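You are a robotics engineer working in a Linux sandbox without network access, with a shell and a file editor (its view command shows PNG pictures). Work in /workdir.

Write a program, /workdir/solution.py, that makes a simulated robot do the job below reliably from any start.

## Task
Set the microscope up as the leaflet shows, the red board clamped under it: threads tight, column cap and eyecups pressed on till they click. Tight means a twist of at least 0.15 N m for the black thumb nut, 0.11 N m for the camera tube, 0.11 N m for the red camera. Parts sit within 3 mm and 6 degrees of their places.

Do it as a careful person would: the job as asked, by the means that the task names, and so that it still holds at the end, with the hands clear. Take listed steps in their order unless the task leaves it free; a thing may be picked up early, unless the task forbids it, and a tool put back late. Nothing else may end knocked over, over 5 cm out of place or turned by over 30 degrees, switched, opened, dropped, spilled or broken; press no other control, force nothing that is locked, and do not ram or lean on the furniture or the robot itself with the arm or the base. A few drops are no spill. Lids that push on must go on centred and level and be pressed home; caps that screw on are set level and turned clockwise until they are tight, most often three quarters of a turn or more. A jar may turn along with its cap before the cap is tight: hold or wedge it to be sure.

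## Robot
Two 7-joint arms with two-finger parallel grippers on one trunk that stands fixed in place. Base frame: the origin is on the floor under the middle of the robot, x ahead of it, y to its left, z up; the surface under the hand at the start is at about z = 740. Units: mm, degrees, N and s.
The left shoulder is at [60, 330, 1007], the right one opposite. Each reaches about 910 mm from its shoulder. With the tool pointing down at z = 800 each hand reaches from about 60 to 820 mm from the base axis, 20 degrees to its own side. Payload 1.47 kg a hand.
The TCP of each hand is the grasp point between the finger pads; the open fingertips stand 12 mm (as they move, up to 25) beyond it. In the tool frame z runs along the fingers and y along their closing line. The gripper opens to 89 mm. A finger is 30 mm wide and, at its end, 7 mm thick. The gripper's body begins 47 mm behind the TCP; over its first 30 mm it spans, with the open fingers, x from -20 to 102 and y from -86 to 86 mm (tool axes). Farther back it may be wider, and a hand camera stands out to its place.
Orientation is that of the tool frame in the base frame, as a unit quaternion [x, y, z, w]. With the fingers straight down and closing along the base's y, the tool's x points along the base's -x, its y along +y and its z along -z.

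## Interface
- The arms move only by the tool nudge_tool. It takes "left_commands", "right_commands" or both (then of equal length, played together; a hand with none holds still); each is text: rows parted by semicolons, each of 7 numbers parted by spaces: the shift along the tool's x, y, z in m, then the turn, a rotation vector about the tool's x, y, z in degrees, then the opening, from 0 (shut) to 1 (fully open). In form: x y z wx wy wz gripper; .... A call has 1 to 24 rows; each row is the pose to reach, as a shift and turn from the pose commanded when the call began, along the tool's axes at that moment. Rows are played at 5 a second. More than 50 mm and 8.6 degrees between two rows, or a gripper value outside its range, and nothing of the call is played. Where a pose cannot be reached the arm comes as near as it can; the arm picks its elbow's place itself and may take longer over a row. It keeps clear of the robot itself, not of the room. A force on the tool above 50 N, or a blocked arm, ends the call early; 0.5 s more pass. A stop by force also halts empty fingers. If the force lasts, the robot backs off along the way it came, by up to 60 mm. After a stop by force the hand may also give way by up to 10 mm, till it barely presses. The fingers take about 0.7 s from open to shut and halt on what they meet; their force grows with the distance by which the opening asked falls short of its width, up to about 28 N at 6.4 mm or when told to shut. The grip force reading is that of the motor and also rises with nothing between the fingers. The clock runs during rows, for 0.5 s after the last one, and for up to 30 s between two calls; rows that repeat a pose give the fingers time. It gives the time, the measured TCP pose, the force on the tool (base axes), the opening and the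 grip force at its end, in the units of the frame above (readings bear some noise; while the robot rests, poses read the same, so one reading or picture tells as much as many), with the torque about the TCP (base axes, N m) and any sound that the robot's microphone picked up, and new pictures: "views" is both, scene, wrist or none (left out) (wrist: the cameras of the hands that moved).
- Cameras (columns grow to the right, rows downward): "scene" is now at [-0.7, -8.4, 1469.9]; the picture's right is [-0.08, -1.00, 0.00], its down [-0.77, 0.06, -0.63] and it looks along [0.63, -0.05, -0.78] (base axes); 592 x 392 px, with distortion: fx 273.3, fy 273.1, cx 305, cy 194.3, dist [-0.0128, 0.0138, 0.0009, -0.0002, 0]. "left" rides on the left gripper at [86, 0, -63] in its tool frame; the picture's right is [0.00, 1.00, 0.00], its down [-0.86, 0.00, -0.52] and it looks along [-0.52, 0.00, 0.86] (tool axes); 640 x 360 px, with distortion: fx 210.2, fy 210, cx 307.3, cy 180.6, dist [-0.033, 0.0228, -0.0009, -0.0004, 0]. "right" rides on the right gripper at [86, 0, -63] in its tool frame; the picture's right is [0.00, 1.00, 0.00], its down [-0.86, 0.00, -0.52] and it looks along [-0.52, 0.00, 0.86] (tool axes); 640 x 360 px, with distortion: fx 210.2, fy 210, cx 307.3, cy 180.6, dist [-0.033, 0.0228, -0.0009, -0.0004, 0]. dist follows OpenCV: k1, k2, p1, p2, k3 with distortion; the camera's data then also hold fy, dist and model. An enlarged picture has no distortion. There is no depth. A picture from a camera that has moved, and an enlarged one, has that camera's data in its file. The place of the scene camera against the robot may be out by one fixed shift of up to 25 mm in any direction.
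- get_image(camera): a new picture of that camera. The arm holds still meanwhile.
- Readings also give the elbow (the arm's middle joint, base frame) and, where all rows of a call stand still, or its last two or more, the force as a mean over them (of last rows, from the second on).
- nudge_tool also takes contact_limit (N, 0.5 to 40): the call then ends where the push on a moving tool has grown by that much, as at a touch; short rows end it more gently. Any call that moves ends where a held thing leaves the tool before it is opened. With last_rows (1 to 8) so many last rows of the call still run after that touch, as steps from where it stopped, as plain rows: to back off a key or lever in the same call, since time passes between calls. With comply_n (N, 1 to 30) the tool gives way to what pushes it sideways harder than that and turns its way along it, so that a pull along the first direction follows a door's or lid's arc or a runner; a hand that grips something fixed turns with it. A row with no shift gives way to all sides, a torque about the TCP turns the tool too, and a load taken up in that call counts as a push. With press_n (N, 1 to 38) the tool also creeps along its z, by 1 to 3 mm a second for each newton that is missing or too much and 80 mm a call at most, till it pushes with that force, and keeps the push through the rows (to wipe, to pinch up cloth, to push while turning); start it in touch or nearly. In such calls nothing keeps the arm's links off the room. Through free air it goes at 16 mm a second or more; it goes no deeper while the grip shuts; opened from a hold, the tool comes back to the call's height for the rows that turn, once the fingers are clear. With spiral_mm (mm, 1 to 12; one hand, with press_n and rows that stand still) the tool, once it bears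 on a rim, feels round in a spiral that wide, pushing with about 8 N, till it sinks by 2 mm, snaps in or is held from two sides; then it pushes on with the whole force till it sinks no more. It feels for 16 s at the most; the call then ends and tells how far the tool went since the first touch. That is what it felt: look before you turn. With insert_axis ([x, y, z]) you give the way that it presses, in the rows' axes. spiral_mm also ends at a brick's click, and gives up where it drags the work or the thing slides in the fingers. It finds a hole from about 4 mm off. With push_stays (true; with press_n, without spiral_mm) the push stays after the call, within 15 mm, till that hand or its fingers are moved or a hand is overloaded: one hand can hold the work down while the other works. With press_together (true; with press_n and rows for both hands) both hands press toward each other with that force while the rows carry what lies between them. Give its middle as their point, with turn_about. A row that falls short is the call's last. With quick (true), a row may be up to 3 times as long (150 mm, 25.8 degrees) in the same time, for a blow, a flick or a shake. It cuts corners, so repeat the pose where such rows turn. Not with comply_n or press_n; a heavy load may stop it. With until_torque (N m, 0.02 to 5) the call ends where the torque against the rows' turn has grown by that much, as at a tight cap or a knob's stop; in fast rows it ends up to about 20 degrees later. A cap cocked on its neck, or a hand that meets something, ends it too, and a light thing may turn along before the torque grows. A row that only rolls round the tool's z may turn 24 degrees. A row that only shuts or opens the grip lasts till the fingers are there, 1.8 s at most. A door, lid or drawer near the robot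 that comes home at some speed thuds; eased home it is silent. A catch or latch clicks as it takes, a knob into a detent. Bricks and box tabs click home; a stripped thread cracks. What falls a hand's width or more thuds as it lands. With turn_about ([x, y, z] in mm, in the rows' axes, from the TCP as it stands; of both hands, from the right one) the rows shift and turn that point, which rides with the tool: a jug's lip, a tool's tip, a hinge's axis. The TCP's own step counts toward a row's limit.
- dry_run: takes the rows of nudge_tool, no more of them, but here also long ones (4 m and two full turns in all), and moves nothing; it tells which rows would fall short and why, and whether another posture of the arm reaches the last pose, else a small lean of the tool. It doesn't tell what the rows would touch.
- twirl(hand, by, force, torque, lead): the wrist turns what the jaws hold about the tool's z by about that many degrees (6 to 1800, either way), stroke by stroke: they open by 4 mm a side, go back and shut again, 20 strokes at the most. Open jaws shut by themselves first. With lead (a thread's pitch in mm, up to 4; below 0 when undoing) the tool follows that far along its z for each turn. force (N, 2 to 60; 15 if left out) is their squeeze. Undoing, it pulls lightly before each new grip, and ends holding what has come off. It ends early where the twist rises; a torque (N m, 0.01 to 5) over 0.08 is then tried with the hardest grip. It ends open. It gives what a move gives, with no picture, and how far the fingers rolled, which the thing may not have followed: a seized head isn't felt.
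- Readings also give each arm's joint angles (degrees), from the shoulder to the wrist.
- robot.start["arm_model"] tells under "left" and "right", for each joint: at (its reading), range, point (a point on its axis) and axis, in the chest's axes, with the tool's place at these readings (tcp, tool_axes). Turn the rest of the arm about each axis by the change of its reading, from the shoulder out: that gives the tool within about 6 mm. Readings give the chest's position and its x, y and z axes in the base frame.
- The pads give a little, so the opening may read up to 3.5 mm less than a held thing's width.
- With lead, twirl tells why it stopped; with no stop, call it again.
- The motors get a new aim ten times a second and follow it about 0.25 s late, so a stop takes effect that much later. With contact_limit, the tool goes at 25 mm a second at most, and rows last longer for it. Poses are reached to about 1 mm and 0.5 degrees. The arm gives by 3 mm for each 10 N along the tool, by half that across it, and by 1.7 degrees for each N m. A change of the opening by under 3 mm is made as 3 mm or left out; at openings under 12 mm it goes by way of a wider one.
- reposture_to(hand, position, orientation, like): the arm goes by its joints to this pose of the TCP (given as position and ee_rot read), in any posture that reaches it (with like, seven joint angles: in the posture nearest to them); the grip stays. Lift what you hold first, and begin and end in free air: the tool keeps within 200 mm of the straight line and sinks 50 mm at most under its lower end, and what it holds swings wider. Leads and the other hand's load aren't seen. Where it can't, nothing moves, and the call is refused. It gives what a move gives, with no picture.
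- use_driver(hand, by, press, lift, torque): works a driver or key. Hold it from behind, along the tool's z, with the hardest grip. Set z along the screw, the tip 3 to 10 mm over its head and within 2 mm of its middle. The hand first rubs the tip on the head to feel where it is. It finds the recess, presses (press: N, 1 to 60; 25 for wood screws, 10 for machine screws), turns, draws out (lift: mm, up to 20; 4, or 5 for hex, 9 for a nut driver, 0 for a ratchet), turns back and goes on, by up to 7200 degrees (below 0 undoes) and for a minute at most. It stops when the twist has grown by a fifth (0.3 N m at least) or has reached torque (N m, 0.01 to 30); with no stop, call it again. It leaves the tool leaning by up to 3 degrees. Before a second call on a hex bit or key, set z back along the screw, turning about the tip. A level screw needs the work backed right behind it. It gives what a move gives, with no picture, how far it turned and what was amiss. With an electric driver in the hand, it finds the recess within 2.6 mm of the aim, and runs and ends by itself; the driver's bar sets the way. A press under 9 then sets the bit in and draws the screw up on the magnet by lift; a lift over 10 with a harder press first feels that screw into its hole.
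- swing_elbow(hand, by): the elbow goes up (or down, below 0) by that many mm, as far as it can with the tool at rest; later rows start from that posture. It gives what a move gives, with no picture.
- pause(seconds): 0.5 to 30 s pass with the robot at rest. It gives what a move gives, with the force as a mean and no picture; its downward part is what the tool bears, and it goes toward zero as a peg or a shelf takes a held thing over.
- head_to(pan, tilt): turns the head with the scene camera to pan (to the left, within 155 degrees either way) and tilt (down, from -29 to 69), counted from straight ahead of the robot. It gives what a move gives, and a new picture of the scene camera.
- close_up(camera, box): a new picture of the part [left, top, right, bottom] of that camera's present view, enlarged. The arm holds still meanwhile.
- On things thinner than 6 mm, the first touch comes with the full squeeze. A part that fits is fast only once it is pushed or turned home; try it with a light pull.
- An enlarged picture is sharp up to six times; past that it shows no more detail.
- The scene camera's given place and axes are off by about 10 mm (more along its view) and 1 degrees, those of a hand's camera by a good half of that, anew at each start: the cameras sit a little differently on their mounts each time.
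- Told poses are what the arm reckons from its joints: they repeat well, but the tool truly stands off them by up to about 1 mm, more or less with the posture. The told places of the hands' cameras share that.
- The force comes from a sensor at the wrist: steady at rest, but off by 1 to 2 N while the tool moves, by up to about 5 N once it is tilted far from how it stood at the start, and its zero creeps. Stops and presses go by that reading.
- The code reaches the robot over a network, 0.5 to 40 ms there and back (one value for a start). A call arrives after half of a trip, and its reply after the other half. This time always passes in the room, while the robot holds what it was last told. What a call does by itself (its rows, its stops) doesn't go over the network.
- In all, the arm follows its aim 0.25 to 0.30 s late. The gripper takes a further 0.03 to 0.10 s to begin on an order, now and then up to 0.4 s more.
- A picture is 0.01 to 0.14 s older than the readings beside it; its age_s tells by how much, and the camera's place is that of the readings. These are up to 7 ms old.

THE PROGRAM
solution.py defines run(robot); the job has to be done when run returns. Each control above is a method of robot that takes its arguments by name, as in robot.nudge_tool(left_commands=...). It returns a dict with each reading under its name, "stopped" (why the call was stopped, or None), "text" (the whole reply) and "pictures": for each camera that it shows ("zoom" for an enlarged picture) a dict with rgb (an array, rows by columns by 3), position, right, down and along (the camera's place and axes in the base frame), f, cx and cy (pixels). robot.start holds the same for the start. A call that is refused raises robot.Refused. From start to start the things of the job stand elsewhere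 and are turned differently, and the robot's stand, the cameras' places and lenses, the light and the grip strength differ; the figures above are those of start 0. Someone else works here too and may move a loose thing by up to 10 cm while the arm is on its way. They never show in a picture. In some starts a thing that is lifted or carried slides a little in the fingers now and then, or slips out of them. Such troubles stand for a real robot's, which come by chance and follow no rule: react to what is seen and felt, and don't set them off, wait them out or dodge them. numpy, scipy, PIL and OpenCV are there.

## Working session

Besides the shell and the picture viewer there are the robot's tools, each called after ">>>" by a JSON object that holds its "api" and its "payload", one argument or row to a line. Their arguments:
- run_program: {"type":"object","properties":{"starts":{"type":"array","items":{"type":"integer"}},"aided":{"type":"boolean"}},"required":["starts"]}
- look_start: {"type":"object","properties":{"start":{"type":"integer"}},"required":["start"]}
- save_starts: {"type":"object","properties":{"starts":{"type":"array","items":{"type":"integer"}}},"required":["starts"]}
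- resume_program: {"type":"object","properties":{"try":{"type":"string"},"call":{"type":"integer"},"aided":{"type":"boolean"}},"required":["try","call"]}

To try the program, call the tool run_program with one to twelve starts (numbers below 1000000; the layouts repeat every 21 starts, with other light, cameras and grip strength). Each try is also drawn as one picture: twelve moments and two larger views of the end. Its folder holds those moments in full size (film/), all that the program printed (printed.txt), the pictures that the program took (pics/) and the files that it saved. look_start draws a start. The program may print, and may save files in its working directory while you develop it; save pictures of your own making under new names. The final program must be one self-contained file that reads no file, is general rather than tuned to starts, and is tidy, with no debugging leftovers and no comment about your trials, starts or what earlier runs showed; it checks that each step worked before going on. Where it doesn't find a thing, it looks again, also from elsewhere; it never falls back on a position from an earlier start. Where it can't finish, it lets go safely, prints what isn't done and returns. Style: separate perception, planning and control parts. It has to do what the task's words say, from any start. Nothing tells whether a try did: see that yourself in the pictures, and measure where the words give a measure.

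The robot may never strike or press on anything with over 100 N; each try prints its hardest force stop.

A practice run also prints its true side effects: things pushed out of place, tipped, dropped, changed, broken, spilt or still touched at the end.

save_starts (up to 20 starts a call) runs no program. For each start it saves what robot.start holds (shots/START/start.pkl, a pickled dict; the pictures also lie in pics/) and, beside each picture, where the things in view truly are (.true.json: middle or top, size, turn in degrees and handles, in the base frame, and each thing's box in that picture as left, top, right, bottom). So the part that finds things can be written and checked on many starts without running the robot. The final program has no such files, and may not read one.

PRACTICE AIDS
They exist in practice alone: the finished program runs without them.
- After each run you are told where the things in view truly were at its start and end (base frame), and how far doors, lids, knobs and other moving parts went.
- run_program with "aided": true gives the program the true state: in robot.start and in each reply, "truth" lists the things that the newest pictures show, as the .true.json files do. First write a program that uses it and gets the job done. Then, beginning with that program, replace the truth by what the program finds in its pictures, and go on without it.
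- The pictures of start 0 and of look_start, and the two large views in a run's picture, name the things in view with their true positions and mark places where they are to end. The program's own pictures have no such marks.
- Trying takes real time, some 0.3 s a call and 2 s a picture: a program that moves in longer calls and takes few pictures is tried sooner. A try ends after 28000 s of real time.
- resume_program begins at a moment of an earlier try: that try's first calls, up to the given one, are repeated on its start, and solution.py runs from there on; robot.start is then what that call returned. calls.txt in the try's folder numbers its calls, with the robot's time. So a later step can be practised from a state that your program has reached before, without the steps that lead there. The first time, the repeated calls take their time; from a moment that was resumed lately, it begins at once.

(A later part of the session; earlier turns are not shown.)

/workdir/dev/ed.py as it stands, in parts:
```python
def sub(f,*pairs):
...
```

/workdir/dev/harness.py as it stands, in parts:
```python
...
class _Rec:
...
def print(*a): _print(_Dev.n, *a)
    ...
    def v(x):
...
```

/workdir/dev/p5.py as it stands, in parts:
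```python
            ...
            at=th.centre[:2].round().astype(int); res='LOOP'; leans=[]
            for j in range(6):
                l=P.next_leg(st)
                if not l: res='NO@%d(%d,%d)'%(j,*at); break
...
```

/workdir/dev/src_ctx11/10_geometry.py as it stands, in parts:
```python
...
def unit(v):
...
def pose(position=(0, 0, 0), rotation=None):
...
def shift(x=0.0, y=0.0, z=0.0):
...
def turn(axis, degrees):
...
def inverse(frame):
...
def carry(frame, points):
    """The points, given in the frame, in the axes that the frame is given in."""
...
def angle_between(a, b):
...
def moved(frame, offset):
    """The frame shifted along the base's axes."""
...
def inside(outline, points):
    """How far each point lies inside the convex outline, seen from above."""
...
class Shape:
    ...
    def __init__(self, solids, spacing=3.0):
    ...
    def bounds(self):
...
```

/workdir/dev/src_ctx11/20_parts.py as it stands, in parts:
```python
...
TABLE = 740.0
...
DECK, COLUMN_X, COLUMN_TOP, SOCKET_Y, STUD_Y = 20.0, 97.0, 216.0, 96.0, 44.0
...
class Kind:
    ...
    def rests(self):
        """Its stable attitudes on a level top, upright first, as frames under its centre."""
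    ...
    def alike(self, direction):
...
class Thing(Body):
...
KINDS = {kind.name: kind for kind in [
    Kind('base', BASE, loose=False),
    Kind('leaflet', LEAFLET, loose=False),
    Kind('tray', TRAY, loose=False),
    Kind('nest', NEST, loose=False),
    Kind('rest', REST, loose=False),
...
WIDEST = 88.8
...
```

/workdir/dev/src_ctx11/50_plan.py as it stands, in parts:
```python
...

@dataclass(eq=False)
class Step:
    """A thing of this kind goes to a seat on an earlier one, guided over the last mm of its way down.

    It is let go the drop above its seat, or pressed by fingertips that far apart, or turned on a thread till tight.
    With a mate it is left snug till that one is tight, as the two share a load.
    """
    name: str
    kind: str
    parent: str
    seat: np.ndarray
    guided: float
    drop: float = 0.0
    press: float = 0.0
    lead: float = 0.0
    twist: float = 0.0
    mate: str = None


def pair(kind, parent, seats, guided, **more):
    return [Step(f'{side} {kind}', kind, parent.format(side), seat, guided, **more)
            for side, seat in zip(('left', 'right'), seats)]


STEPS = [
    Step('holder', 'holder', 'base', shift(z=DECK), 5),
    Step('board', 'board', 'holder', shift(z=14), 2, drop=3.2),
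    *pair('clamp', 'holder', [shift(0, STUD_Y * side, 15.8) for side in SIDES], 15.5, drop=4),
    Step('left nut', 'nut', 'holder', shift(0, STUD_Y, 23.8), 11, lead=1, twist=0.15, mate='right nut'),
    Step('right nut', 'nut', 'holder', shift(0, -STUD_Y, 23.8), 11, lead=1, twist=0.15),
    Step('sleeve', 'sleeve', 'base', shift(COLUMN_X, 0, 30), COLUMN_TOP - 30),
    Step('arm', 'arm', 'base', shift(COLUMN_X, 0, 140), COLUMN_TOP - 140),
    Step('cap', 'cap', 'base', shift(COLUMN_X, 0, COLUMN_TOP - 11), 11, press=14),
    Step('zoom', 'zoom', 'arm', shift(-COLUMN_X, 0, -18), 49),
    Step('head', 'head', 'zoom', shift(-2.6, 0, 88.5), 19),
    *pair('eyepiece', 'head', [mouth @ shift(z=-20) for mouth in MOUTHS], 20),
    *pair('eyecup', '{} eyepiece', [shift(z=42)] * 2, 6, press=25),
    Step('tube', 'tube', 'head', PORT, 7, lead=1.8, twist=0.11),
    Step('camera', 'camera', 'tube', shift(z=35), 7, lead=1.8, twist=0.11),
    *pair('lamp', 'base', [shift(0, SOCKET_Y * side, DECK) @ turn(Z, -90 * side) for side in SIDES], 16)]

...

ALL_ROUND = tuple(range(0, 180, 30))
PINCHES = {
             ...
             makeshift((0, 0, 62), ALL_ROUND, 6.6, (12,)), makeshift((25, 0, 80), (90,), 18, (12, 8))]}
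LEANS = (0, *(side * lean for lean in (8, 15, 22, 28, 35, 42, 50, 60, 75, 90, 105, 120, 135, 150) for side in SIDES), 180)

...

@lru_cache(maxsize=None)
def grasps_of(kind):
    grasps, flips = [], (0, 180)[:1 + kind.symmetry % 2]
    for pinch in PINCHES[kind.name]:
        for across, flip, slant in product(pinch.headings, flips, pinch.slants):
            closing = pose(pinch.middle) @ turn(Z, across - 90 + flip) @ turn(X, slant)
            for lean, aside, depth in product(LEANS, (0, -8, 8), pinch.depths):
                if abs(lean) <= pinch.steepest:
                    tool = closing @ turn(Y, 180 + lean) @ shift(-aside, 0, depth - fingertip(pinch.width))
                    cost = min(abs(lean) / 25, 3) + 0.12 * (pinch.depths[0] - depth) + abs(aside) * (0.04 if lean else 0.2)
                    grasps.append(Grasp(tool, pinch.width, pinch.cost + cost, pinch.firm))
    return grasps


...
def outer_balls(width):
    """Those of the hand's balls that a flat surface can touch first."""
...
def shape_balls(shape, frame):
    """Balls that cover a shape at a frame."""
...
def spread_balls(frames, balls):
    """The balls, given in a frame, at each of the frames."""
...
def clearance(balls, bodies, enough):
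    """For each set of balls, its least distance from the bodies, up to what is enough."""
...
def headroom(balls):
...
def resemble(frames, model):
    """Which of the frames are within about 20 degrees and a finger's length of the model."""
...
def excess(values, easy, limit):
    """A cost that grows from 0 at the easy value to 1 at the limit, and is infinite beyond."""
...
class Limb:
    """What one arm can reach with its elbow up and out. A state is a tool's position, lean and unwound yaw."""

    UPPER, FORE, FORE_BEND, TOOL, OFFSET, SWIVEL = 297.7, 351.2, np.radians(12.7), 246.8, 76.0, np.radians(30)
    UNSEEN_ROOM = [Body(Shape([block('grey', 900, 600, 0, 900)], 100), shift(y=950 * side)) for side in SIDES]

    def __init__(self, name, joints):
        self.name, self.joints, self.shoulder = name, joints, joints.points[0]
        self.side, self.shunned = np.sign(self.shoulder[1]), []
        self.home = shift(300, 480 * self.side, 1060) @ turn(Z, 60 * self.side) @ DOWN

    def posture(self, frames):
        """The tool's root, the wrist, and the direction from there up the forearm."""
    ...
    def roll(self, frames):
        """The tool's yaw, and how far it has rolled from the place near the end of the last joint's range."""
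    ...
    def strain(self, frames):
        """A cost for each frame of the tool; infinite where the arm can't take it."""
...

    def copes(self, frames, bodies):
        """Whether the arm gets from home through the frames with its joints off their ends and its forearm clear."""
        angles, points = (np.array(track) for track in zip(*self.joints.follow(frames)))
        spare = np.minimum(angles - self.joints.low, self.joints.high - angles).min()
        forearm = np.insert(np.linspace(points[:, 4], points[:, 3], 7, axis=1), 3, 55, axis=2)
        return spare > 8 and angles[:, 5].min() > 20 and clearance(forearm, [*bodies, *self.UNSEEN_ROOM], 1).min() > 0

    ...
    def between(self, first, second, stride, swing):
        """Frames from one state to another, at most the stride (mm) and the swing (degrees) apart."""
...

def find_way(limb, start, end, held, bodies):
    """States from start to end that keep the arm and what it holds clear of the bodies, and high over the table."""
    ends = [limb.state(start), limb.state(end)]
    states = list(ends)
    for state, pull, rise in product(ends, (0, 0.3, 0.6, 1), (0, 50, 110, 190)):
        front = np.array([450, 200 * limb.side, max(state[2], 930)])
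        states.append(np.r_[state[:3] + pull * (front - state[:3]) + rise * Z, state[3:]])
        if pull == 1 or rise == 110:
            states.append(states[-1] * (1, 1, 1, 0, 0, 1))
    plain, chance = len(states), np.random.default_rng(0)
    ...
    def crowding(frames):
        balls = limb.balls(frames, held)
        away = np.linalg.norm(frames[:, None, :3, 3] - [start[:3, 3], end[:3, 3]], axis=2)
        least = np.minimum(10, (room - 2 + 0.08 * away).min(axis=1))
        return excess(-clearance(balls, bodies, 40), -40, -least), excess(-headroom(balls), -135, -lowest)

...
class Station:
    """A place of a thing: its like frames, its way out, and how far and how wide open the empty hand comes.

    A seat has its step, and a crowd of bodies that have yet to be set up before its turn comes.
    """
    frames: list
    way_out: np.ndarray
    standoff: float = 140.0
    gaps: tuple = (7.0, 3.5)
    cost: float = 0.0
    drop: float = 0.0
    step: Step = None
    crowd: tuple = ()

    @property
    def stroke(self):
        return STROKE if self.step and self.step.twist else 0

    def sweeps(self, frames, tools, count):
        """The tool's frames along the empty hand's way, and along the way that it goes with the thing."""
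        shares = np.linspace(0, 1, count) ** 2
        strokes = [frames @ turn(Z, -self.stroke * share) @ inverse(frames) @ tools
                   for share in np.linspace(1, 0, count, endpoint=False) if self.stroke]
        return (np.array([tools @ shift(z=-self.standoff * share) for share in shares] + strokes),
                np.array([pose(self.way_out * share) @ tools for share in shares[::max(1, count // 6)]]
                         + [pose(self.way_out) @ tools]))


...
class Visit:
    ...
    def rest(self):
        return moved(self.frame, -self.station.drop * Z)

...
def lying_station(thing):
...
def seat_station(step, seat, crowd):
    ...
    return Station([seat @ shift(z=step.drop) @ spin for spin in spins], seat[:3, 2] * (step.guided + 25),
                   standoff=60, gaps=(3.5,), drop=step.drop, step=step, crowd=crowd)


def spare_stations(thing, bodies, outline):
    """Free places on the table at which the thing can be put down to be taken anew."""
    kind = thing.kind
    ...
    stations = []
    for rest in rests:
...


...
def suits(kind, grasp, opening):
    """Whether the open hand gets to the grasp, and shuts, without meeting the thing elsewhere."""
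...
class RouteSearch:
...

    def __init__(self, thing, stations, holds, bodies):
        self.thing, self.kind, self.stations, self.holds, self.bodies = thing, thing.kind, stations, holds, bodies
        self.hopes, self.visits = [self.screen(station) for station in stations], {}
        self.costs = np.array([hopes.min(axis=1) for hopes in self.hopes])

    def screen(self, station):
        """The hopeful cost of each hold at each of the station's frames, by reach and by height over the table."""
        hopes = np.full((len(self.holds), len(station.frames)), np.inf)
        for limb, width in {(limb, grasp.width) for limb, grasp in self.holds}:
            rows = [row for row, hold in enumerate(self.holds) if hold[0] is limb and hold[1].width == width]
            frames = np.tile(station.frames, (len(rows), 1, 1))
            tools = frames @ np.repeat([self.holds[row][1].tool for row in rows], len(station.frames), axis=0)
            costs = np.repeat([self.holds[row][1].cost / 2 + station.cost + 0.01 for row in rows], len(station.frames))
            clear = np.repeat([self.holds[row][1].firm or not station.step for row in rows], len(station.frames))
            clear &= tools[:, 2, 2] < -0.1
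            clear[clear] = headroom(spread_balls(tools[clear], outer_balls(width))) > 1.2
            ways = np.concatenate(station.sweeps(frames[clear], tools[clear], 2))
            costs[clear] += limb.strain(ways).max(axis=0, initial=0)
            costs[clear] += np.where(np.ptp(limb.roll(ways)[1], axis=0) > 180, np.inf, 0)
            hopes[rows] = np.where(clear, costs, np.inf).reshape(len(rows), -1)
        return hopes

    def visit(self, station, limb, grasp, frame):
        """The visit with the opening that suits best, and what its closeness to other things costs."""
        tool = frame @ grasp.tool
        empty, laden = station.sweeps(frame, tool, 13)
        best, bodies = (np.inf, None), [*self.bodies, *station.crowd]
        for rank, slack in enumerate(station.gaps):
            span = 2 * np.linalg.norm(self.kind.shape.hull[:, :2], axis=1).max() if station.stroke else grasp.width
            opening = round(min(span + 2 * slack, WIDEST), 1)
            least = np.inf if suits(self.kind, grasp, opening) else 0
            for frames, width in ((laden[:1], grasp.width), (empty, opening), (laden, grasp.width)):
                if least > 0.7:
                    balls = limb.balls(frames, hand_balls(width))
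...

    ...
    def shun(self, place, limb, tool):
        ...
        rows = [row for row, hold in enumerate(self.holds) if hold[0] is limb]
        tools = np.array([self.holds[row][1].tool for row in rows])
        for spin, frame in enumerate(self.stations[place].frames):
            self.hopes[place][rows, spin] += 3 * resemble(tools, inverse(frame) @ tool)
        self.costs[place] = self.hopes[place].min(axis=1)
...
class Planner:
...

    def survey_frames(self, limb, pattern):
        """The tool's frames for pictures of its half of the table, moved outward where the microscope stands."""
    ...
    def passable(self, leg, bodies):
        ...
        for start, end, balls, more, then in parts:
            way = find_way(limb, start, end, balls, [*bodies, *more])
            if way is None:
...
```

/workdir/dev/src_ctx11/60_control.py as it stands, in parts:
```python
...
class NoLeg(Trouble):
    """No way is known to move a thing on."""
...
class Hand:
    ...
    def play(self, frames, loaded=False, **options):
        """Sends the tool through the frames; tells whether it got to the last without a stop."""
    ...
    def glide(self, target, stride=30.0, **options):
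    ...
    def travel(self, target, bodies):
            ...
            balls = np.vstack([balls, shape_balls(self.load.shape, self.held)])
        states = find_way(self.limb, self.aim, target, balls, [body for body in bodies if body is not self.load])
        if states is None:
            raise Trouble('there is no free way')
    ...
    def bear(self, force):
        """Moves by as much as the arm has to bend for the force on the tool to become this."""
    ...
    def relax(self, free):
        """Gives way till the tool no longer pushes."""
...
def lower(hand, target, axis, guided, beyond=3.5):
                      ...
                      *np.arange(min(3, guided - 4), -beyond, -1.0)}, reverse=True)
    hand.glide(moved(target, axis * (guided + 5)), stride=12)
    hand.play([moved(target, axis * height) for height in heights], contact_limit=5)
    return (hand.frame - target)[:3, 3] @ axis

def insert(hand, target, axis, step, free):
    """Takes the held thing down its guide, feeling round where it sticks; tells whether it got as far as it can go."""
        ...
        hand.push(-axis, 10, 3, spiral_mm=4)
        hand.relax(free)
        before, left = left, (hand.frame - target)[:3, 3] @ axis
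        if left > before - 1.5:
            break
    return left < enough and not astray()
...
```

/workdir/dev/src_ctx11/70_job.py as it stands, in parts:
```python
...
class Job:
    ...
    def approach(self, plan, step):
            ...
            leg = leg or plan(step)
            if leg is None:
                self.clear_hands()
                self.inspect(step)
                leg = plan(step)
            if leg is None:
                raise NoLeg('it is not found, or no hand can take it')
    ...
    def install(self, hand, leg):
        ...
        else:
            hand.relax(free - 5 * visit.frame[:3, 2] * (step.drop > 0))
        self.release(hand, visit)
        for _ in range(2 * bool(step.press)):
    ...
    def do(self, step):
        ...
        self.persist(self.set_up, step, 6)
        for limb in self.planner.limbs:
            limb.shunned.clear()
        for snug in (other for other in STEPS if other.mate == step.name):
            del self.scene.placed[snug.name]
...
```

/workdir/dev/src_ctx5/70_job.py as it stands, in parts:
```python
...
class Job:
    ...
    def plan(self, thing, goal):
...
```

```bash
cd /workdir/dev; export OMP_NUM_THREADS=1 OPENBLAS_NUM_THREADS=1; cat > /tmp/e1.py <<'E'
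from ed import *
between('50_plan.py','@dataclass\nclass Pinch:','LEANS = ','''@dataclass
class Pinch:
    """Two opposite sides: the point between them, the line across, and how far past it the fingertips may go."""
    middle: tuple
    headings: tuple
    width: float
    depths: tuple
    cost: float = 0.0
    steepest: float = 180.0
    firm: bool = True
    slants: tuple = (0,)
    asides: tuple = (0, -8, 8)


def makeshift(middle, headings, width, depths):
    """A pinch that is good enough only to move a thing to a better place."""
    return Pinch(middle, headings, width, depths, 5, 60, False)


def righting(middle, headings, width, depths, slants=(0,), asides=(0, -8, 8)):
    """A pinch from any side, by which a thing that has fallen over is turned up again."""
    return Pinch(middle, headings, width, depths, 4, 180, False, slants, asides)


def by_ends(length, depths):
    return Pinch((0, 0, length / 2), (90,), length, depths, 5, 30, False, (90, -90))


ALL_ROUND, BY_CORNER = tuple(range(0, 180, 30)), (-11, 11)
PINCHES = {
    'holder': [Pinch((0, 0, 9), (0,), 52, (6.5, 3.5)),
               *(makeshift((0, STUD_Y * side, 28), ALL_ROUND, 6, (8, 4, 1)) for side in SIDES),
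               righting((19, 0, 7), (0,), 14, (10, 6), (90, -90))],
    'board': [Pinch((0, 0, 1), (0,), 34, (3.2,), steepest=0), makeshift((0, 0, 1), (90,), 62, (2.7, -0.3)),
              *(makeshift((0, y, 1), (0,), 34, (3.2, -0.3)) for y in (0, 24, -24))],
    'clamp': [Pinch((0, 0, 6), (90,), 34, (4.5,), steepest=10), Pinch((0, 0, 6), (0,), 16, (4.5,), steepest=10),
              makeshift((0, 0, 6), (90,), 34, (4.5, 3)), makeshift((0, 0, 6), (0,), 16, (4.5, 3)),
              righting((0, 0, 6), (90,), 34, (3.5,), asides=BY_CORNER)],
    'nut': [Pinch((0, 0, 8.5), (0,), 24, (6, 4.8, 3.5)), makeshift((0, 0, 8.5), (0,), 24, (1.5,)), by_ends(13, (8, 5)),
            righting((0, 0, 2), (0,), 14.8, (1.5, -1)), righting((0, 0, 6), (0,), 24, (4.5, 3), asides=BY_CORNER)],
    'sleeve': [Pinch((0, 0, 98), (0,), 38, (18, 12, 7)), Pinch((0, 0, 65), (0,), 38, (14, 8), 1),
               makeshift((0, 0, 100), (45,), 53, (14, 8))],
    'arm': [Pinch((-6, 0, 45), (90,), 52, (14, 9)), Pinch((0, 0, 46), (0,), 52, (12, 7)),
            makeshift((0, 0, 48), (45, 135), 73, (12,)), righting((0, 0, 14), (90,), 52, (14, 9)),
            *(righting((-41, 35 * side, 16.4), (0,), 34, (6, 3), (0, 45, 90, 135)) for side in SIDES)],
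    'cap': [Pinch((0, 0, 8.5), (0,), 34, (6.5, 5, 3.5)), makeshift((0, 0, 8.5), (45,), 48, (6, 3.5)),
            makeshift((0, 0, 8.5), (0,), 34, (0.5,)), by_ends(16, (10,)),
            *(righting((0, 0, z), (0,), 34, (6, 3.5), asides=BY_CORNER) for z in (4, 11))],
    'zoom': [Pinch((0, 0, 98), (0, 90), 46, (10, 7, 4)), Pinch((0, 0, 72), ALL_ROUND, 56.4, (14, 8), 0.5, 42),
             Pinch((0, 0, 51.5), ALL_ROUND, 65.5, (14, 8), 5, 105, False),
             makeshift((0, 0, 99), (45, 135), 65, (10, 6)), righting((0, 0, 26), ALL_ROUND, 54, (10,), asides=(0,))],
    'head': [Pinch((12, 0, 42), (90,), 54, (16, 11, 7)), makeshift((17.4, 0, 65), ALL_ROUND, 20, (2,)),
             makeshift((9, 0, 50), (30, 150), 72, (8,)), righting((2.6, 0, 5), (0, 90), 34, (9, 5)),
             *(righting((-40.6, 31 * side, 71), (across,), 30, (11, 7), (slant,))
               for side in SIDES for across, slant in ((0, 30), (50, 20), (90, 0), (130, -20)))],
    'eyepiece': [Pinch((0, 0, 34), (0,), 30, (11, 8, 5)), by_ends(48, (9, 5)), righting((0, 0, 24), (0,), 30, (8, 5))],
    'eyecup': [Pinch((0, 0, 11), (0,), 35, (8, 6, 4)), makeshift((0, 0, 11), (0,), 35, (2,)), by_ends(14, (10, 6)),
               righting((0, 0, 4), (0,), 34, (6, 4), asides=BY_CORNER)],
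    'tube': [Pinch((0, 0, 21), (0,), 29, (14, 10, 6)), Pinch((0, 0, 28), (0,), 29, (8, 5), 2, firm=False),
             by_ends(41.5, (9, 5)), Pinch((0, 0, 19), (90,), 47, (9, 5), 9, 150, False, (40, -40)),
             righting((0, 0, 9), (0,), 29, (8, 5))],
    'camera': [Pinch((0, 0, 28), (0,), 46, (15, 10)), makeshift((0, 0, 30), (45,), 62, (12,))],
    'lamp': [Pinch((0, 0, 30), (0, 90), 24, (11, 8, 5)), makeshift((0, 0, 30), (45, 135), 33.5, (10, 6)),
             makeshift((0, 0, 62), ALL_ROUND, 6.6, (12,)), makeshift((25, 0, 80), (90,), 18, (12, 8))]}
''')
sub('50_plan.py','''            closing = pose(pinch.middle) @ turn(Z, across - 90 + flip) @ turn(X, slant)
            for lean, aside, depth in product(LEANS, (0, -8, 8), pinch.depths):''','''            closing = pose(pinch.middle) @ turn(Z, across - 90) @ turn(X, slant) @ turn(Z, flip)
            for lean, aside, depth in product(LEANS, pinch.asides, pinch.depths):''',
'grasps, flips = [], (0, 180)[:1 + kind.symmetry % 2]\n    for pinch in PINCHES[kind.name]:\n',
'grasps = []\n    for pinch in PINCHES[kind.name]:\n        flips = (0, 180)[:1 + (kind.symmetry % 2 or any(pinch.middle[:2]))]\n')
E
cat ed.py; PYTHONPATH=. python3 /tmp/e1.py; python3 p6.py nut cap eyecup eyepiece tube clamp holder arm head; python3 p6.py zoom | grep "tilt 180\|grasps"
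```

```text
def sub(f,*pairs):
    p='/workdir/'+(f if '/' in f else 'src/'+f); s=open(p).read()
    for a,b in zip(pairs[::2],pairs[1::2]):
        assert s.count(a)==1,(f,s.count(a),a)
        s=s.replace(a,b)
    open(p,'w').write(s)
def between(f,a,b,new):
    "replace from a up to (not including) b"
    p='/workdir/'+(f if '/' in f else 'src/'+f); s=open(p).read()
    assert s.count(a)==1,(f,s.count(a),a)
    i=s.index(a); j=s.index(b,i+len(a)) if b else len(s)
    open(p,'w').write(s[:i]+new+s[j:])
nut 729 grasps
  0 tilt   0 up [0. 0. 1.] n=104 | 3:73/l21
  1 tilt  90 up [ 0.9 -0.5 -0. ] n=260 | 3:57/l30
  2 tilt 180 up [ 0.  0. -1.] n= 17 | 
  3 tilt  41 up [-0.6  0.3  0.8] n=246 | 0:73/l21 1:57/l30
cap 717 grasps
  0 tilt   0 up [0. 0. 1.] n=144 | 1:5/l49
  1 tilt  90 up [ 1.  0. -0.] n=300 | 0:5/l49 2:1/l59
  2 tilt 180 up [-0.  0. -1.] n= 22 | 1:1/l59
eyecup 549 grasps
  0 tilt   0 up [0. 0. 1.] n=102 | 1:15/l41
  1 tilt  80 up [ 1.  -0.   0.2] n=317 | 0:15/l41
  2 tilt 180 up [ 0. -0. -1.] n= 12 | 
eyepiece 558 grasps
  0 tilt   0 up [0. 0. 1.] n=228 | 1:33/l47
  1 tilt  90 up [0.7 0.7 0. ] n=273 | 0:33/l47 2:6/l45
  2 tilt 180 up [-0.  0. -1.] n= 55 | 1:6/l45
tube 1086 grasps
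  0 tilt   0 up [0. 0. 1.] n=227 | 1:16/l47
  1 tilt  90 up [0. 1. 0.] n=421 | 0:16/l47 2:10/l45
  2 tilt 180 up [ 0. -0. -1.] n= 90 | 1:10/l45
clamp 282 grasps
  0 tilt   0 up [0. 0. 1.] n= 57 | 
  1 tilt  90 up [ 1.  0. -0.] n= 27 | 
  2 tilt  90 up [0. 1. 0.] n= 32 | 
holder 4572 grasps
  0 tilt   0 up [0. 0. 1.] n=1433 | 1:132/l47 2:130/l48
  1 tilt  90 up [-1. -0.  0.] n=420 | 0:132/l47 2:162/l45 3:216/l47
  2 tilt  90 up [ 0. -1. -0.] n=456 | 0:130/l48 1:162/l45 3:114/l56 4:27/l45
  3 tilt 138 up [ 0.7  0.  -0.7] n=216 | 1:216/l47 2:114/l56
  4 tilt 180 up [-0. -0. -1.] n= 33 | 2:27/l45
arm 4164 grasps
  0 tilt   0 up [0. 0. 1.] n=438 | 1:23/l47 2:19/l48 5:9/l50 6:69/l48
  1 tilt  90 up [-1. -0.  0.] n=211 | 0:23/l47 2:78/l48 3:62/l49 4:6/l60 5:89/l42 7:62/l49
  2 tilt  90 up [ 0. -1. -0.] n=259 | 0:19/l48 1:78/l48 3:209/l14 4:9/l46 6:26/l45
  3 tilt 119 up [ 0.  -0.9 -0.5] n=219 | 1:62/l49 2:209/l14 4:19/l33 6:18/l51 7:8/l61
  4 tilt 165 up [ 0.3 -0.  -1. ] n= 88 | 1:6/l60 2:9/l46 3:19/l33 5:9/l46 6:53/l44 7:19/l33
  5 tilt  96 up [-0.2  1.  -0.1] n=252 | 0:9/l50 1:89/l42 4:9/l46 6:18/l56 7:209/l14
  6 tilt  90 up [ 1.  0. -0.] n=260 | 0:69/l48 2:26/l45 3:18/l51 4:53/l44 5:18/l56 7:18/l51
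  7 tilt 119 up [ 0.   0.9 -0.5] n=219 | 1:62/l49 3:8/l61 4:19/l33 5:209/l14 6:18/l51
head 4956 grasps
  0 tilt   0 up [0. 0. 1.] n=1204 | 1:526/l47 2:86/l46 3:1001/l21 4:531/l22 5:94/l37 6:833/l29 8:1040/l22 9:392/l45 12:997/l21 13:833/l29 14:28/l52 15:392/l45
  1 tilt  90 up [-1. -0.  0.] n=643 | 0:526/l47 2:64/l37 3:441/l47 6:441/l38 7:47/l43 8:582/l29 9:420/l30 10:5/l60 11:29/l41 12:387/l54 13:441/l38 14:24/l40 15:420/l30 16:47/l43
  2 tilt  90 up [-0.4 -0.9  0. ] n=153 | 0:86/l46 1:64/l37 3:108/l32 6:120/l26 8:104/l43 9:132/l25 10:7/l52 11:11/l49 15:34/l62 16:55/l28
  3 tilt  35 up [ 0.  -0.6  0.8] n=1032 | 0:1001/l21 1:441/l47 2:108/l32 4:484/l35 5:81/l44 6:842/l24 8:887/l29 9:343/l45 12:827/l34 13:646/l45 15:243/l54 16:10/l55
  4 tilt  38 up [ 0.6 -0.   0.8] n=601 | 0:531/l22 3:484/l35 5:148/l22 6:321/l39 8:367/l43 10:13/l60 12:558/l25 13:321/l39
  5 tilt  72 up [ 1.  -0.   0.3] n=207 | 0:94/l37 3:81/l44 4:148/l22 6:10/l58 8:8/l58 10:72/l45 12:125/l35 13:10/l58
  6 tilt  52 up [-0.3 -0.7  0.6] n=873 | 0:833/l29 1:441/l38 2:120/l26 3:842/l24 4:321/l39 5:10/l58 8:818/l26 9:370/l35 12:640/l47 13:592/l47 15:235/l52 16:22/l46
  7 tilt 130 up [-0.4  0.7 -0.6] n=122 | 1:47/l43 8:10/l58 9:24/l48 10:46/l41 11:68/l34 12:4/l57 13:22/l46 14:58/l25 15:58/l28 16:48/l41
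  8 tilt  44 up [-0.7 -0.   0.7] n=1112 | 0:1040/l22 1:582/l29 2:104/l43 3:887/l29 4:367/l43 5:8/l58 6:818/l26 7:10/l58 9:444/l29 12:853/l33 13:818/l26 14:40/l44 15:444/l29 16:10/l58
  9 tilt  90 up [-0.9 -0.5  0. ] n=504 | 0:392/l45 1:420/l30 2:132/l25 3:343/l45 6:370/l35 7:24/l48 8:444/l29 11:16/l41 12:197/l59 13:235/l52 14:8/l62 15:308/l30 16:58/l28
  10 tilt 150 up [ 0.5  0.  -0.9] n=167 | 1:5/l60 2:7/l52 4:13/l60 5:72/l45 7:46/l41 11:82/l29 14:10/l50 16:46/l41
  11 tilt 162 up [-0.3  0.  -0.9] n=114 | 1:29/l41 2:11/l49 7:68/l34 9:16/l41 10:82/l29 14:14/l47 15:16/l41 16:68/l34
  12 tilt  29 up [0.2 0.4 0.9] n=1048 | 0:997/l21 1:387/l54 3:827/l34 4:558/l25 5:125/l35 6:640/l47 7:4/l57 8:853/l33 9:197/l59 13:784/l29 14:28/l45 15:287/l48
  13 tilt  52 up [-0.3  0.7  0.6] n=873 | 0:833/l29 1:441/l38 3:646/l45 4:321/l39 5:10/l58 6:592/l47 7:22/l46 8:818/l26 9:235/l52 12:784/l29 14:56/l27 15:370/l35
  14 tilt 102 up [-0.3  0.9 -0.2] n= 92 | 0:28/l52 1:24/l40 7:58/l25 8:40/l44 9:8/l62 10:10/l50 11:14/l47 12:28/l45 13:56/l27 15:68/l25
  15 tilt  90 up [-0.9  0.5 -0. ] n=504 | 0:392/l45 1:420/l30 2:34/l62 3:243/l54 6:235/l52 7:58/l28 8:444/l29 9:308/l30 11:16/l41 12:287/l48 13:370/l35 14:68/l25 16:24/l48
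  16 tilt 130 up [-0.4 -0.7 -0.6] n=122 | 1:47/l43 2:55/l28 3:10/l55 6:22/l46 7:48/l41 8:10/l58 9:58/l28 10:46/l41 11:68/l34 15:24/l48
zoom 4440 grasps
  2 tilt 180 up [-0. -0. -1.] n= 84 | 1:30/l37 3:13/l44 4:1/l59 5:10/l46 6:10/l46 7:6/l54 8:5/l53 9:10/l46 10:10/l45 11:10/l47 12:6/l54 13:10/l46 14:6/l54
```

```bash
cd /workdir/dev; diff -rq ../src src_ctx11; grep -n "def righting" -A3 ../src/50_plan.py; grep -n "def stable_ups" -A22 ../src/10_geometry.py
```

```text
Files ../src/50_plan.py and src_ctx11/50_plan.py differ
73:def righting(middle, headings, width, depths, slants=(0,), asides=(0, -8, 8)):
74-    """A pinch from any side, by which a thing that has fallen over is turned up again."""
75-    return Pinch(middle, headings, width, depths, 4, 180, False, slants, asides)
76-
250:    def stable_ups(self):
251-        """The directions, in its own frame, that point up when it lies on a face of its hull."""
252-        grid = np.random.default_rng(0).uniform(*self.bounds, (20000, 3))
253-        middle = grid[self.distance(grid) < 0].mean(axis=0)
254-        hull = ConvexHull(self.hull, qhull_options='QJ')
255-        for corners, out in zip(self.hull[hull.simplices], hull.equations[:, :3]):
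256-            level = inverse(aligned(pose(), out))
257-            area = np.linalg.norm(np.cross(*(corners[1:] - corners[0]))) / 2
258-            if area > 4 and inside(carry(level, corners), carry(level, middle)) > -0.8:
259-                yield -out
260-
261-    def hides(self, points, eye):
262-        """Which of the points the shape hides from the eye, all in its own frame."""
263-        rays = unit(eye - points)
264-        nearest = np.einsum('ij,ij->i', self.centre - points, rays)
265-        miss = np.linalg.norm(points + rays * nearest[:, None] - self.centre, axis=1)
266-        end = np.minimum(nearest + self.radius, np.linalg.norm(eye - points, axis=1))
267-        way = np.maximum(nearest - self.radius, 0.5)
268-        hidden = np.zeros(len(points), bool)
269-        going = np.flatnonzero((miss < self.radius) & (way < end))
270-        while len(going):
271-            room = self.distance(points[going] + rays[going] * way[going, None])
272-            hidden[going] = room < 0
```

```bash
cd /workdir/dev; export OMP_NUM_THREADS=1 OPENBLAS_NUM_THREADS=1; cat > p7.py <<'E'
"""p7.py KIND: for each pair of rests the least drops with which one grasp links them"""
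from p4 import *
for name in sys.argv[1:]:
    k=KINDS[name]; G=grasps_of(k); R=k.rests; H=np.full((len(R),len(G)),-99.); ln=np.full(H.shape,99.)
    for i,rest in enumerate(R):
        fr=np.array([shift(z=TABLE)@rest@s for s in k.turns])
        for j,g in enumerate(G):
            T=fr@g.tool; L=np.degrees(np.arccos(-T[:,2,2].clip(-1,1))); T=T[L<63]; L=L[L<63]
            if not len(T) or not suits(k,g,round(min(g.width+7,WIDEST),1)): continue
            h=np.minimum(headroom(spread_balls(T,outer_balls(g.width))),headroom(spread_balls(T,outer_balls(min(g.width+7,WIDEST)))))-1.2
            H[i,j]=h.max(); ln[i,j]=L[h.argmax()]
    print(name,len(G),'grasps')
    for i,rest in enumerate(R):
        for j in range(len(R)):
            if angle_between(R[j][:3,2],Z)<angle_between(rest[:3,2],Z)-10:
                c=np.flatnonzero((H[i]>0)&(H[j]>-12))
                c=sorted(c,key=lambda n:-min(H[j,n],0)+max(ln[i,n],ln[j,n])/8)[:5]
                if len(c): print('  %3.0f>%3.0f'%(angle_between(rest[:3,2],Z),angle_between(R[j][:3,2],Z)),len(np.flatnonzero((H[i]>0)&(H[j]>-4))),len(np.flatnonzero((H[i]>0)&(H[j]>-8))),' '.join('w%d:l%d/%d,drop%.1f'%(G[n].width,ln[i,n],ln[j,n],max(-H[j,n],0)) for n in c))
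E
python3 p7.py nut cap eyecup clamp
```

```text
nut 729 grasps
   90>  0 1 10 w24:l40/49,drop4.3 w24:l62/27,drop3.7 w24:l55/34,drop6.1 w24:l30/59,drop5.7 w24:l62/27,drop5.5
   90> 41 73 128 w24:l30/18,drop0.0 w24:l30/18,drop0.0 w24:l30/18,drop0.0 w24:l30/18,drop0.0 w24:l30/18,drop0.0
  180> 90 1 2 w24:l59/29,drop3.8 w24:l59/29,drop5.1 w14:l30/59,drop8.0
   41>  0 132 171 w24:l19/22,drop0.0 w24:l19/22,drop0.0 w24:l19/22,drop0.0 w24:l19/22,drop0.0 w24:l19/22,drop0.0
cap 717 grasps
   90>  0 13 32 w34:l40/49,drop0.0 w34:l30/59,drop0.0 w34:l30/59,drop0.0 w34:l30/59,drop0.0 w34:l55/34,drop0.7
  180> 90 2 4 w34:l59/29,drop0.0 w34:l59/29,drop1.3 w34:l30/59,drop5.2 w34:l30/59,drop7.8 w34:l30/59,drop9.0
eyecup 549 grasps
   80>  0 32 52 w35:l37/42,drop0.0 w35:l37/42,drop0.0 w35:l44/34,drop0.0 w35:l37/42,drop0.8 w35:l29/49,drop0.0
  180> 80 0 2 w34:l59/40,drop4.2 w34:l59/40,drop5.7
clamp 282 grasps
   90>  0 0 0 w34:l55/34,drop9.8 w34:l62/27,drop9.4 w34:l55/34,drop12.0
   90>  0 3 8 w16:l29/59,drop2.1 w16:l29/59,drop2.8 w16:l61/27,drop3.8 w16:l54/34,drop5.2 w16:l61/27,drop5.1
```

```bash
cd /workdir/dev; export OMP_NUM_THREADS=1 OPENBLAS_NUM_THREADS=1; cat > /tmp/e2.py <<'E'
from ed import *
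sub('50_plan.py',
'''LEANS = (0, *(side * lean for lean in (8, 15, 22, 28, 35, 42, 50, 60, 75, 90, 105, 120, 135, 150) for side in SIDES), 180)''',
'''SLOPES = (8, 15, 22, 28, 35, 42, 50, 60, 75, 90, 105, 120, 133, 145, 158)
LEANS = (0, *(side * lean for lean in SLOPES for side in SIDES), 180)''',
'''righting((0, 0, 6), (90,), 34, (3.5,), asides=BY_CORNER)''','''righting((4, 0, 6), (90,), 34, (3.5,))''',
''', righting((0, 0, 6), (0,), 24, (4.5, 3), asides=BY_CORNER)]''',''', righting((0, 0, 6), (0,), 24, (4.5, 3))]''',
'''(6, 3.5), asides=BY_CORNER)''','''(6, 3.5))''',
'''(6, 4), asides=BY_CORNER)''','''(6, 4))''',
'''(10,), asides=(0,))''','''(10,))''',
'''ALL_ROUND, BY_CORNER = tuple(range(0, 180, 30)), (-11, 11)''','''ALL_ROUND = tuple(range(0, 180, 30))''',
'''    asides: tuple = (0, -8, 8)\n''','',
'''slants=(0,), asides=(0, -8, 8)):''','''slants=(0,)):''',
'''False, slants, asides)''','''False, slants)''',
'''pinch.asides''','''(0, -8, 8)''',
'''    A seat has its step, and a crowd of bodies that have yet to be set up before its turn comes.
''','''    Let go there, the thing comes to rest by the fall. A seat has its step, and a crowd of bodies that have yet to be
    set up before its turn comes.
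''',
'''    drop: float = 0.0
    step: Step = None''','''    fall: np.ndarray = field(default_factory=pose)
    step: Step = None''',
'''        return moved(self.frame, -self.station.drop * Z)''','''        return self.station.fall @ self.frame''',
'''gaps=(3.5,), drop=step.drop, step=step''','''gaps=(3.5,), fall=shift(z=-step.drop), step=step''')
between('50_plan.py','def spare_stations(','@lru_cache(maxsize=None)\ndef suits','''def spare_attitudes(thing):
    """Pairs of how the thing may be set down and how it then rests.

    Besides upright, what has fallen over may go as it lies, or halfway up; if it is small, also on an edge.
    """
    def nearest(rest):
        return rest[:3, :3] @ max(kind.alike(thing.frame[2, :3]), key=lambda up: up @ rest[2, :3])

    def on_edge(rest, angle):
        tipped = turn(unit(np.cross(nearest(rest), Z)), angle) @ rest
        return moved(tipped, -carry(tipped, kind.shape.hull)[:, 2].min() * Z)

    kind, tilt = thing.kind, angle_between(thing.frame[:3, 2], Z)
    upright, *others = kind.rests
    if tilt < 60:
        return [(upright, upright)]
    lying, *others = sorted(others, key=lambda rest: -nearest(rest)[2])
    halfway = sorted(others, key=lambda rest: -min(nearest(rest)[2], rest[2, 2]))[:2]
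    halfway = [rest for rest in halfway if rest[2, 2] > lying[2, 2]]
    attitudes = [(rest, rest) for rest in (upright, lying, *halfway)]
    if kind.shape.radius < 28:
        attitudes[2:] = [(on_edge(rest, 15), rest) for rest in halfway] + [(on_edge(upright, 35), upright)] * (tilt < 120)
    return attitudes


def spare_stations(thing, bodies, outline):
    """Free places on the table at which the thing can be put down to be taken anew."""
    kind, stations = thing.kind, []
    spots = np.array([shift(x, y, TABLE) for x, y in product(range(440, 761, 25), range(-500, 501, 25))])
    for attitude, rest in spare_attitudes(thing):
        upright = attitude[2, 2] > 0.99
        for yaw in range(0, 360 // kind.symmetry if abs(attitude[2, 2]) > 0.99 else 360, 30):
            places = spots @ turn(Z, yaw)
            balls = spread_balls(places @ rest, shape_balls(kind.shape, pose())[::3])
            room = np.minimum(clearance(balls, bodies, 70), inside(outline, balls).min(axis=1) + 5)
            worth = 3 * excess(-room, -70, -14) + np.abs(spots[:, 1, 3]) / 600 + np.abs(spots[:, 0, 3] - 500) / 400
            for _ in range(8 if upright else 3):
                best = worth.argmin()
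                if np.isfinite(worth[best]):
                    frame = places[best] @ attitude
                    stations.append(replace(lying_station(Thing(kind, frame)), fall=places[best] @ rest @ inverse(frame),
                                            cost=2.5 + worth[best] / 2 + (attitude is not rest)))
                worth[np.linalg.norm((spots - spots[best])[:, :3, 3], axis=1) < 110] = np.inf
    return stations


''')
between('50_plan.py','    def __init__(self, thing, stations, holds, bodies):','    def visit(self, station','''    def __init__(self, thing, stations, holds, bodies):
        self.thing, self.kind, self.stations, self.holds, self.bodies = thing, thing.kind, stations, holds, bodies
        self.tools, self.fits = np.array([grasp.tool for _, grasp in holds]), {}
        self.hopes, self.visits = [self.screen(station) for station in stations], {}
        self.costs = np.array([hopes.min(axis=1) for hopes in self.hopes])

    def fitting(self, station):
        """The holds, and the numbers of the station's frames, with which the hand is over the table and clear of it."""
        uppers = np.array(station.frames)[:, 2]
        key = (uppers.round(3) + 0.0).tobytes(), bool(station.step)
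        if key not in self.fits:
            rows = uppers @ self.tools
            clear = (rows[..., 2] < -0.3) & np.array([[grasp.firm or not station.step] for _, grasp in self.holds])
            for index in np.flatnonzero(clear.any(axis=1)):
                balls = outer_balls(self.holds[index][1].width)
                heights = rows[index, :, :3] @ balls[:, :3].T + rows[index, :, 3:] - balls[:, 3]
                clear[index] &= heights.min(axis=1) > TABLE + 1.2
            self.fits[key] = np.nonzero(clear)
        return self.fits[key]

    def screen(self, station):
        """The hopeful cost of each hold at each of the station's frames, by reach and by height over the table."""
        hopes = np.full((len(self.holds), len(station.frames)), np.inf)
        holds, spins = self.fitting(station)
        for limb in {limb for limb, _ in self.holds}:
            own = np.array([self.holds[hold][0] is limb for hold in holds], bool)
            frames = np.array(station.frames)[spins[own]]
            ways = np.concatenate(station.sweeps(frames, frames @ self.tools[holds[own]], 2))
            costs = limb.strain(ways).max(axis=0) + np.where(np.ptp(limb.roll(ways)[1], axis=0) > 180, np.inf, 0)
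            hopes[holds[own], spins[own]] = costs + [self.holds[hold][1].cost / 2 + station.cost + 0.01 for hold in holds[own]]
        return hopes

''')
sub('50_plan.py','''        tools = np.array([self.holds[row][1].tool for row in rows])
        for spin, frame in enumerate(self.stations[place].frames):
            self.hopes[place][rows, spin] += 3 * resemble(tools, inverse(frame) @ tool)''','''        for spin, frame in enumerate(self.stations[place].frames):
            self.hopes[place][rows, spin] += 3 * resemble(self.tools[rows], inverse(frame) @ tool)''',
# caution margin
'''    def copes(self, frames, bodies):
        """Whether the arm gets from home through the frames with its joints off their ends and its forearm clear."""''',
'''    def copes(self, frames, bodies):
        """Whether the arm gets from home through the frames with its forearm clear, and with its joints by its margin
        off their ends and off a straight wrist."""''',
'''        return spare > 8 and angles[:, 5].min() > 20 and clearance(forearm, [*bodies, *self.UNSEEN_ROOM], 1).min() > 0''',
'''        clear = clearance(forearm, [*bodies, *self.UNSEEN_ROOM], 1).min() > 0
        return clear and min(2.5 * spare, angles[:, 5].min()) > self.margin''',
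'''        self.side, self.shunned = np.sign(self.shoulder[1]), []
''','''        self.side, self.shunned, self.margin = np.sign(self.shoulder[1]), [], self.WIDE_MARGIN
''',
'''    UNSEEN_ROOM = ''','''    WIDE_MARGIN, NARROW_MARGIN = 20, 4
    UNSEEN_ROOM = ''',
# low carry
'''def find_way(limb, start, end, held, bodies):
    """States from start to end that keep the arm and what it holds clear of the bodies, and high over the table."""''',
'''def find_way(limb, start, end, held, bodies, laden=False):
    """States from start to end that keep clear of the bodies: with a load low over the table, without one high."""''',
'''excess(-headroom(balls), -135, -lowest)''','''excess(-headroom(balls), -40 if laden else -135, -lowest)''',
'''            way = find_way(limb, start, end, balls, [*bodies, *more])''','''            way = find_way(limb, start, end, balls, [*bodies, *more], balls is laden)''')
sub('60_control.py','''        states = find_way(self.limb, self.aim, target, balls, [body for body in bodies if body is not self.load])
''','''        bodies = [body for body in bodies if body is not self.load]
        states = find_way(self.limb, self.aim, target, balls, bodies, bool(self.load))
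''',
'''    hand.glide(moved(target, axis * (guided + 5)), stride=12)
    hand.play([moved(target, axis * height) for height in heights], contact_limit=5)
''','''    if hand.glide(moved(target, axis * (guided + 5)), stride=5, contact_limit=8):
        hand.play([moved(target, axis * height) for height in heights], contact_limit=5)
''')
sub('70_job.py','''            hand.relax(free - 5 * visit.frame[:3, 2] * (step.drop > 0))
''','''            hand.relax(free)
            if step.drop:
                hand.bear(free - 4 * visit.frame[:3, 2])
''',
'''            if leg is None:
                raise NoLeg(''','''            if leg is None:
                self.planner.dare()
                leg = plan(step)
            if leg is None:
                raise NoLeg(''',
'''        for limb in self.planner.limbs:
            limb.shunned.clear()
''','''        self.planner.start_afresh()
''')
sub('50_plan.py','''    def survey_frames(self''','''    def dare(self):
        for limb in self.limbs:
            limb.margin = limb.NARROW_MARGIN

    def start_afresh(self):
        for limb in self.limbs:
            limb.shunned, limb.margin = [], limb.WIDE_MARGIN

    def survey_frames(self''')
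E
PYTHONPATH=. python3 /tmp/e2.py; grep -n "^from dataclasses" ../src/10_geometry.py; sed -i 's/^from dataclasses import dataclass, replace/from dataclasses import dataclass, field, replace/' ../src/10_geometry.py; python3 - <<'E'
import sys; sys.path.insert(0,'/workdir/dev')
from lib import *
print({k:round(v.shape.radius) for k,v in KINDS.items()})
E
sed -i 's/            for j in range(6):/            for j in range(7):/; s/                l=P.next_leg(st)$/                l=P.next_leg(st) or P.dare() or P.next_leg(st)/' p5.py
(timeout 560 python3 p5.py 024_start2 3 nut clamp > /tmp/a.txt 2>&1 &  timeout 560 python3 p5.py 024_start2 3 cap eyecup eyepiece tube > /tmp/b.txt 2>&1; wait); cat /tmp/a.txt /tmp/b.txt
```

```text
3:from dataclasses import dataclass, field, replace
{'base': 182, 'leaflet': 270, 'tray': 162, 'nest': 85, 'rest': 108, 'holder': 72, 'board': 35, 'clamp': 20, 'nut': 15, 'sleeve': 62, 'arm': 90, 'cap': 25, 'zoom': 66, 'head': 72, 'eyepiece': 28, 'eyecup': 21, 'tube': 27, 'camera': 36, 'lamp': 54}
clamp tilt 0 up [0. 0. 1.] 1/l7 1/l7 1/l8 3s
Traceback (most recent call last):
  File "/workdir/dev/p5.py", line 19, in <module>
    l=P.next_leg(st) or P.dare() or P.next_leg(st)
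      ~~~~~~~~~~^^^^
  File "/workdir/src/50_plan.py", line 760, in next_leg
    if leg := self.first_leg(thing, step, self.scene.others(thing)):
              ~~~~~~~~~~~~~~^^^^^^^^^^^^^^^^^^^^^^^^^^^^^^^^^^^^^^^
  File "/workdir/src/50_plan.py", line 752, in first_leg
    spares = spare_stations(thing, [*self.scene.things, *goal.crowd], self.scene.outline)
  File "/workdir/src/50_plan.py", line 526, in spare_stations
    for attitude, rest in spare_attitudes(thing):
                          ~~~~~~~~~~~~~~~^^^^^^^
  File "/workdir/src/50_plan.py", line 518, in spare_attitudes
    attitudes[2:] = [(on_edge(rest, 15), rest) for rest in halfway] + [(on_edge(upright, 35), upright)] * (tilt < 120)
                                                                      ~~~~~~~~~~~~~~~~~~~~~~~~~~~~~~~~~~^~~~~~~~~~~~~~
TypeError: can't multiply sequence by non-int of type 'numpy.bool'
cap tilt 0 up [0. 0. 1.] 1/l14 1/l15 1/l15 3s
Traceback (most recent call last):
  File "/workdir/dev/p5.py", line 19, in <module>
    l=P.next_leg(st) or P.dare() or P.next_leg(st)
      ~~~~~~~~~~^^^^
  File "/workdir/src/50_plan.py", line 760, in next_leg
    if leg := self.first_leg(thing, step, self.scene.others(thing)):
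              ~~~~~~~~~~~~~~^^^^^^^^^^^^^^^^^^^^^^^^^^^^^^^^^^^^^^^
  File "/workdir/src/50_plan.py", line 752, in first_leg
    spares = spare_stations(thing, [*self.scene.things, *goal.crowd], self.scene.outline)
  File "/workdir/src/50_plan.py", line 526, in spare_stations
    for attitude, rest in spare_attitudes(thing):
                          ~~~~~~~~~~~~~~~^^^^^^^
  File "/workdir/src/50_plan.py", line 518, in spare_attitudes
    attitudes[2:] = [(on_edge(rest, 15), rest) for rest in halfway] + [(on_edge(upright, 35), upright)] * (tilt < 120)
                                                                      ~~~~~~~~~~~~~~~~~~~~~~~~~~~~~~~~~~^~~~~~~~~~~~~~
TypeError: can't multiply sequence by non-int of type 'numpy.bool'
```

```bash
cd /workdir/dev; export OMP_NUM_THREADS=1 OPENBLAS_NUM_THREADS=1; cat > /tmp/e3.py <<'E'
from ed import *
sub('50_plan.py','''    if kind.shape.radius < 28:
        attitudes[2:] = [(on_edge(rest, 15), rest) for rest in halfway] + [(on_edge(upright, 35), upright)] * (tilt < 120)
''','''    if kind.shape.bounds[1][2] < 17:
        attitudes[2:] = [(on_edge(rest, 15), rest) for rest in halfway]
        attitudes += [(on_edge(upright, 35), upright)] if tilt < 120 else []
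''','''if it is small, also on an edge''','''if it is squat, also on an edge''')
E
PYTHONPATH=. python3 /tmp/e3.py
(timeout 400 python3 p5.py 024_start2 3 nut clamp > /tmp/a.txt 2>&1 &  timeout 400 python3 p5.py 024_start2 3 cap eyecup eyepiece tube > /tmp/b.txt 2>&1; wait); cat /tmp/a.txt /tmp/b.txt
```

```text
clamp tilt 0 up [0. 0. 1.] 1/l7 1/l7 1/l8 3s
clamp tilt 90 up [ 1.  0. -0.] 2/l40 3/l40 2/l30 13s
clamp tilt 90 up [0. 1. 0.] NO@0(733,301) NO@0(768,-280) 2/l29 30s
nut tilt 0 up [0. 0. 1.] 1/l0 1/l0 1/l0 12s
nut tilt 90 up [ 0.9 -0.5 -0. ] 2/l33 2/l30 2/l48 40s
nut tilt 180 up [ 0.  0. -1.] 3/l41 3/l40 3/l52 62s
nut tilt 41 up [-0.6  0.3  0.8] 1/l27 1/l26 2/l59 18s
cap tilt 0 up [0. 0. 1.] 1/l14 1/l15 1/l15 3s
cap tilt 90 up [ 1.  0. -0.] 2/l48 2/l48 2/l48 11s
cap tilt 180 up [-0.  0. -1.] 4/l40 3/l48 3/l39 74s
eyepiece tilt 0 up [0. 0. 1.] 1/l29 1/l21 1/l21 5s
eyepiece tilt 90 up [0.7 0.7 0. ] 2/l47 2/l47 1/l42 8s
eyepiece tilt 180 up [-0.  0. -1.] 2/l55 2/l59 2/l59 20s
eyecup tilt 0 up [0. 0. 1.] 1/l21 1/l29 1/l29 6s
eyecup tilt 80 up [ 1.  -0.   0.2] 1/l42 1/l34 1/l34 3s
eyecup tilt 180 up [ 0. -0. -1.] 3/l46 2/l59 2/l59 14s
tube tilt 0 up [0. 0. 1.] 1/l14 1/l21 1/l21 13s
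tube tilt 90 up [0. 1. 0.] 3/l47 3/l47 3/l49 40s
tube tilt 180 up [ 0. -0. -1.] 3/l55 3/l55 4/l59 65s
```

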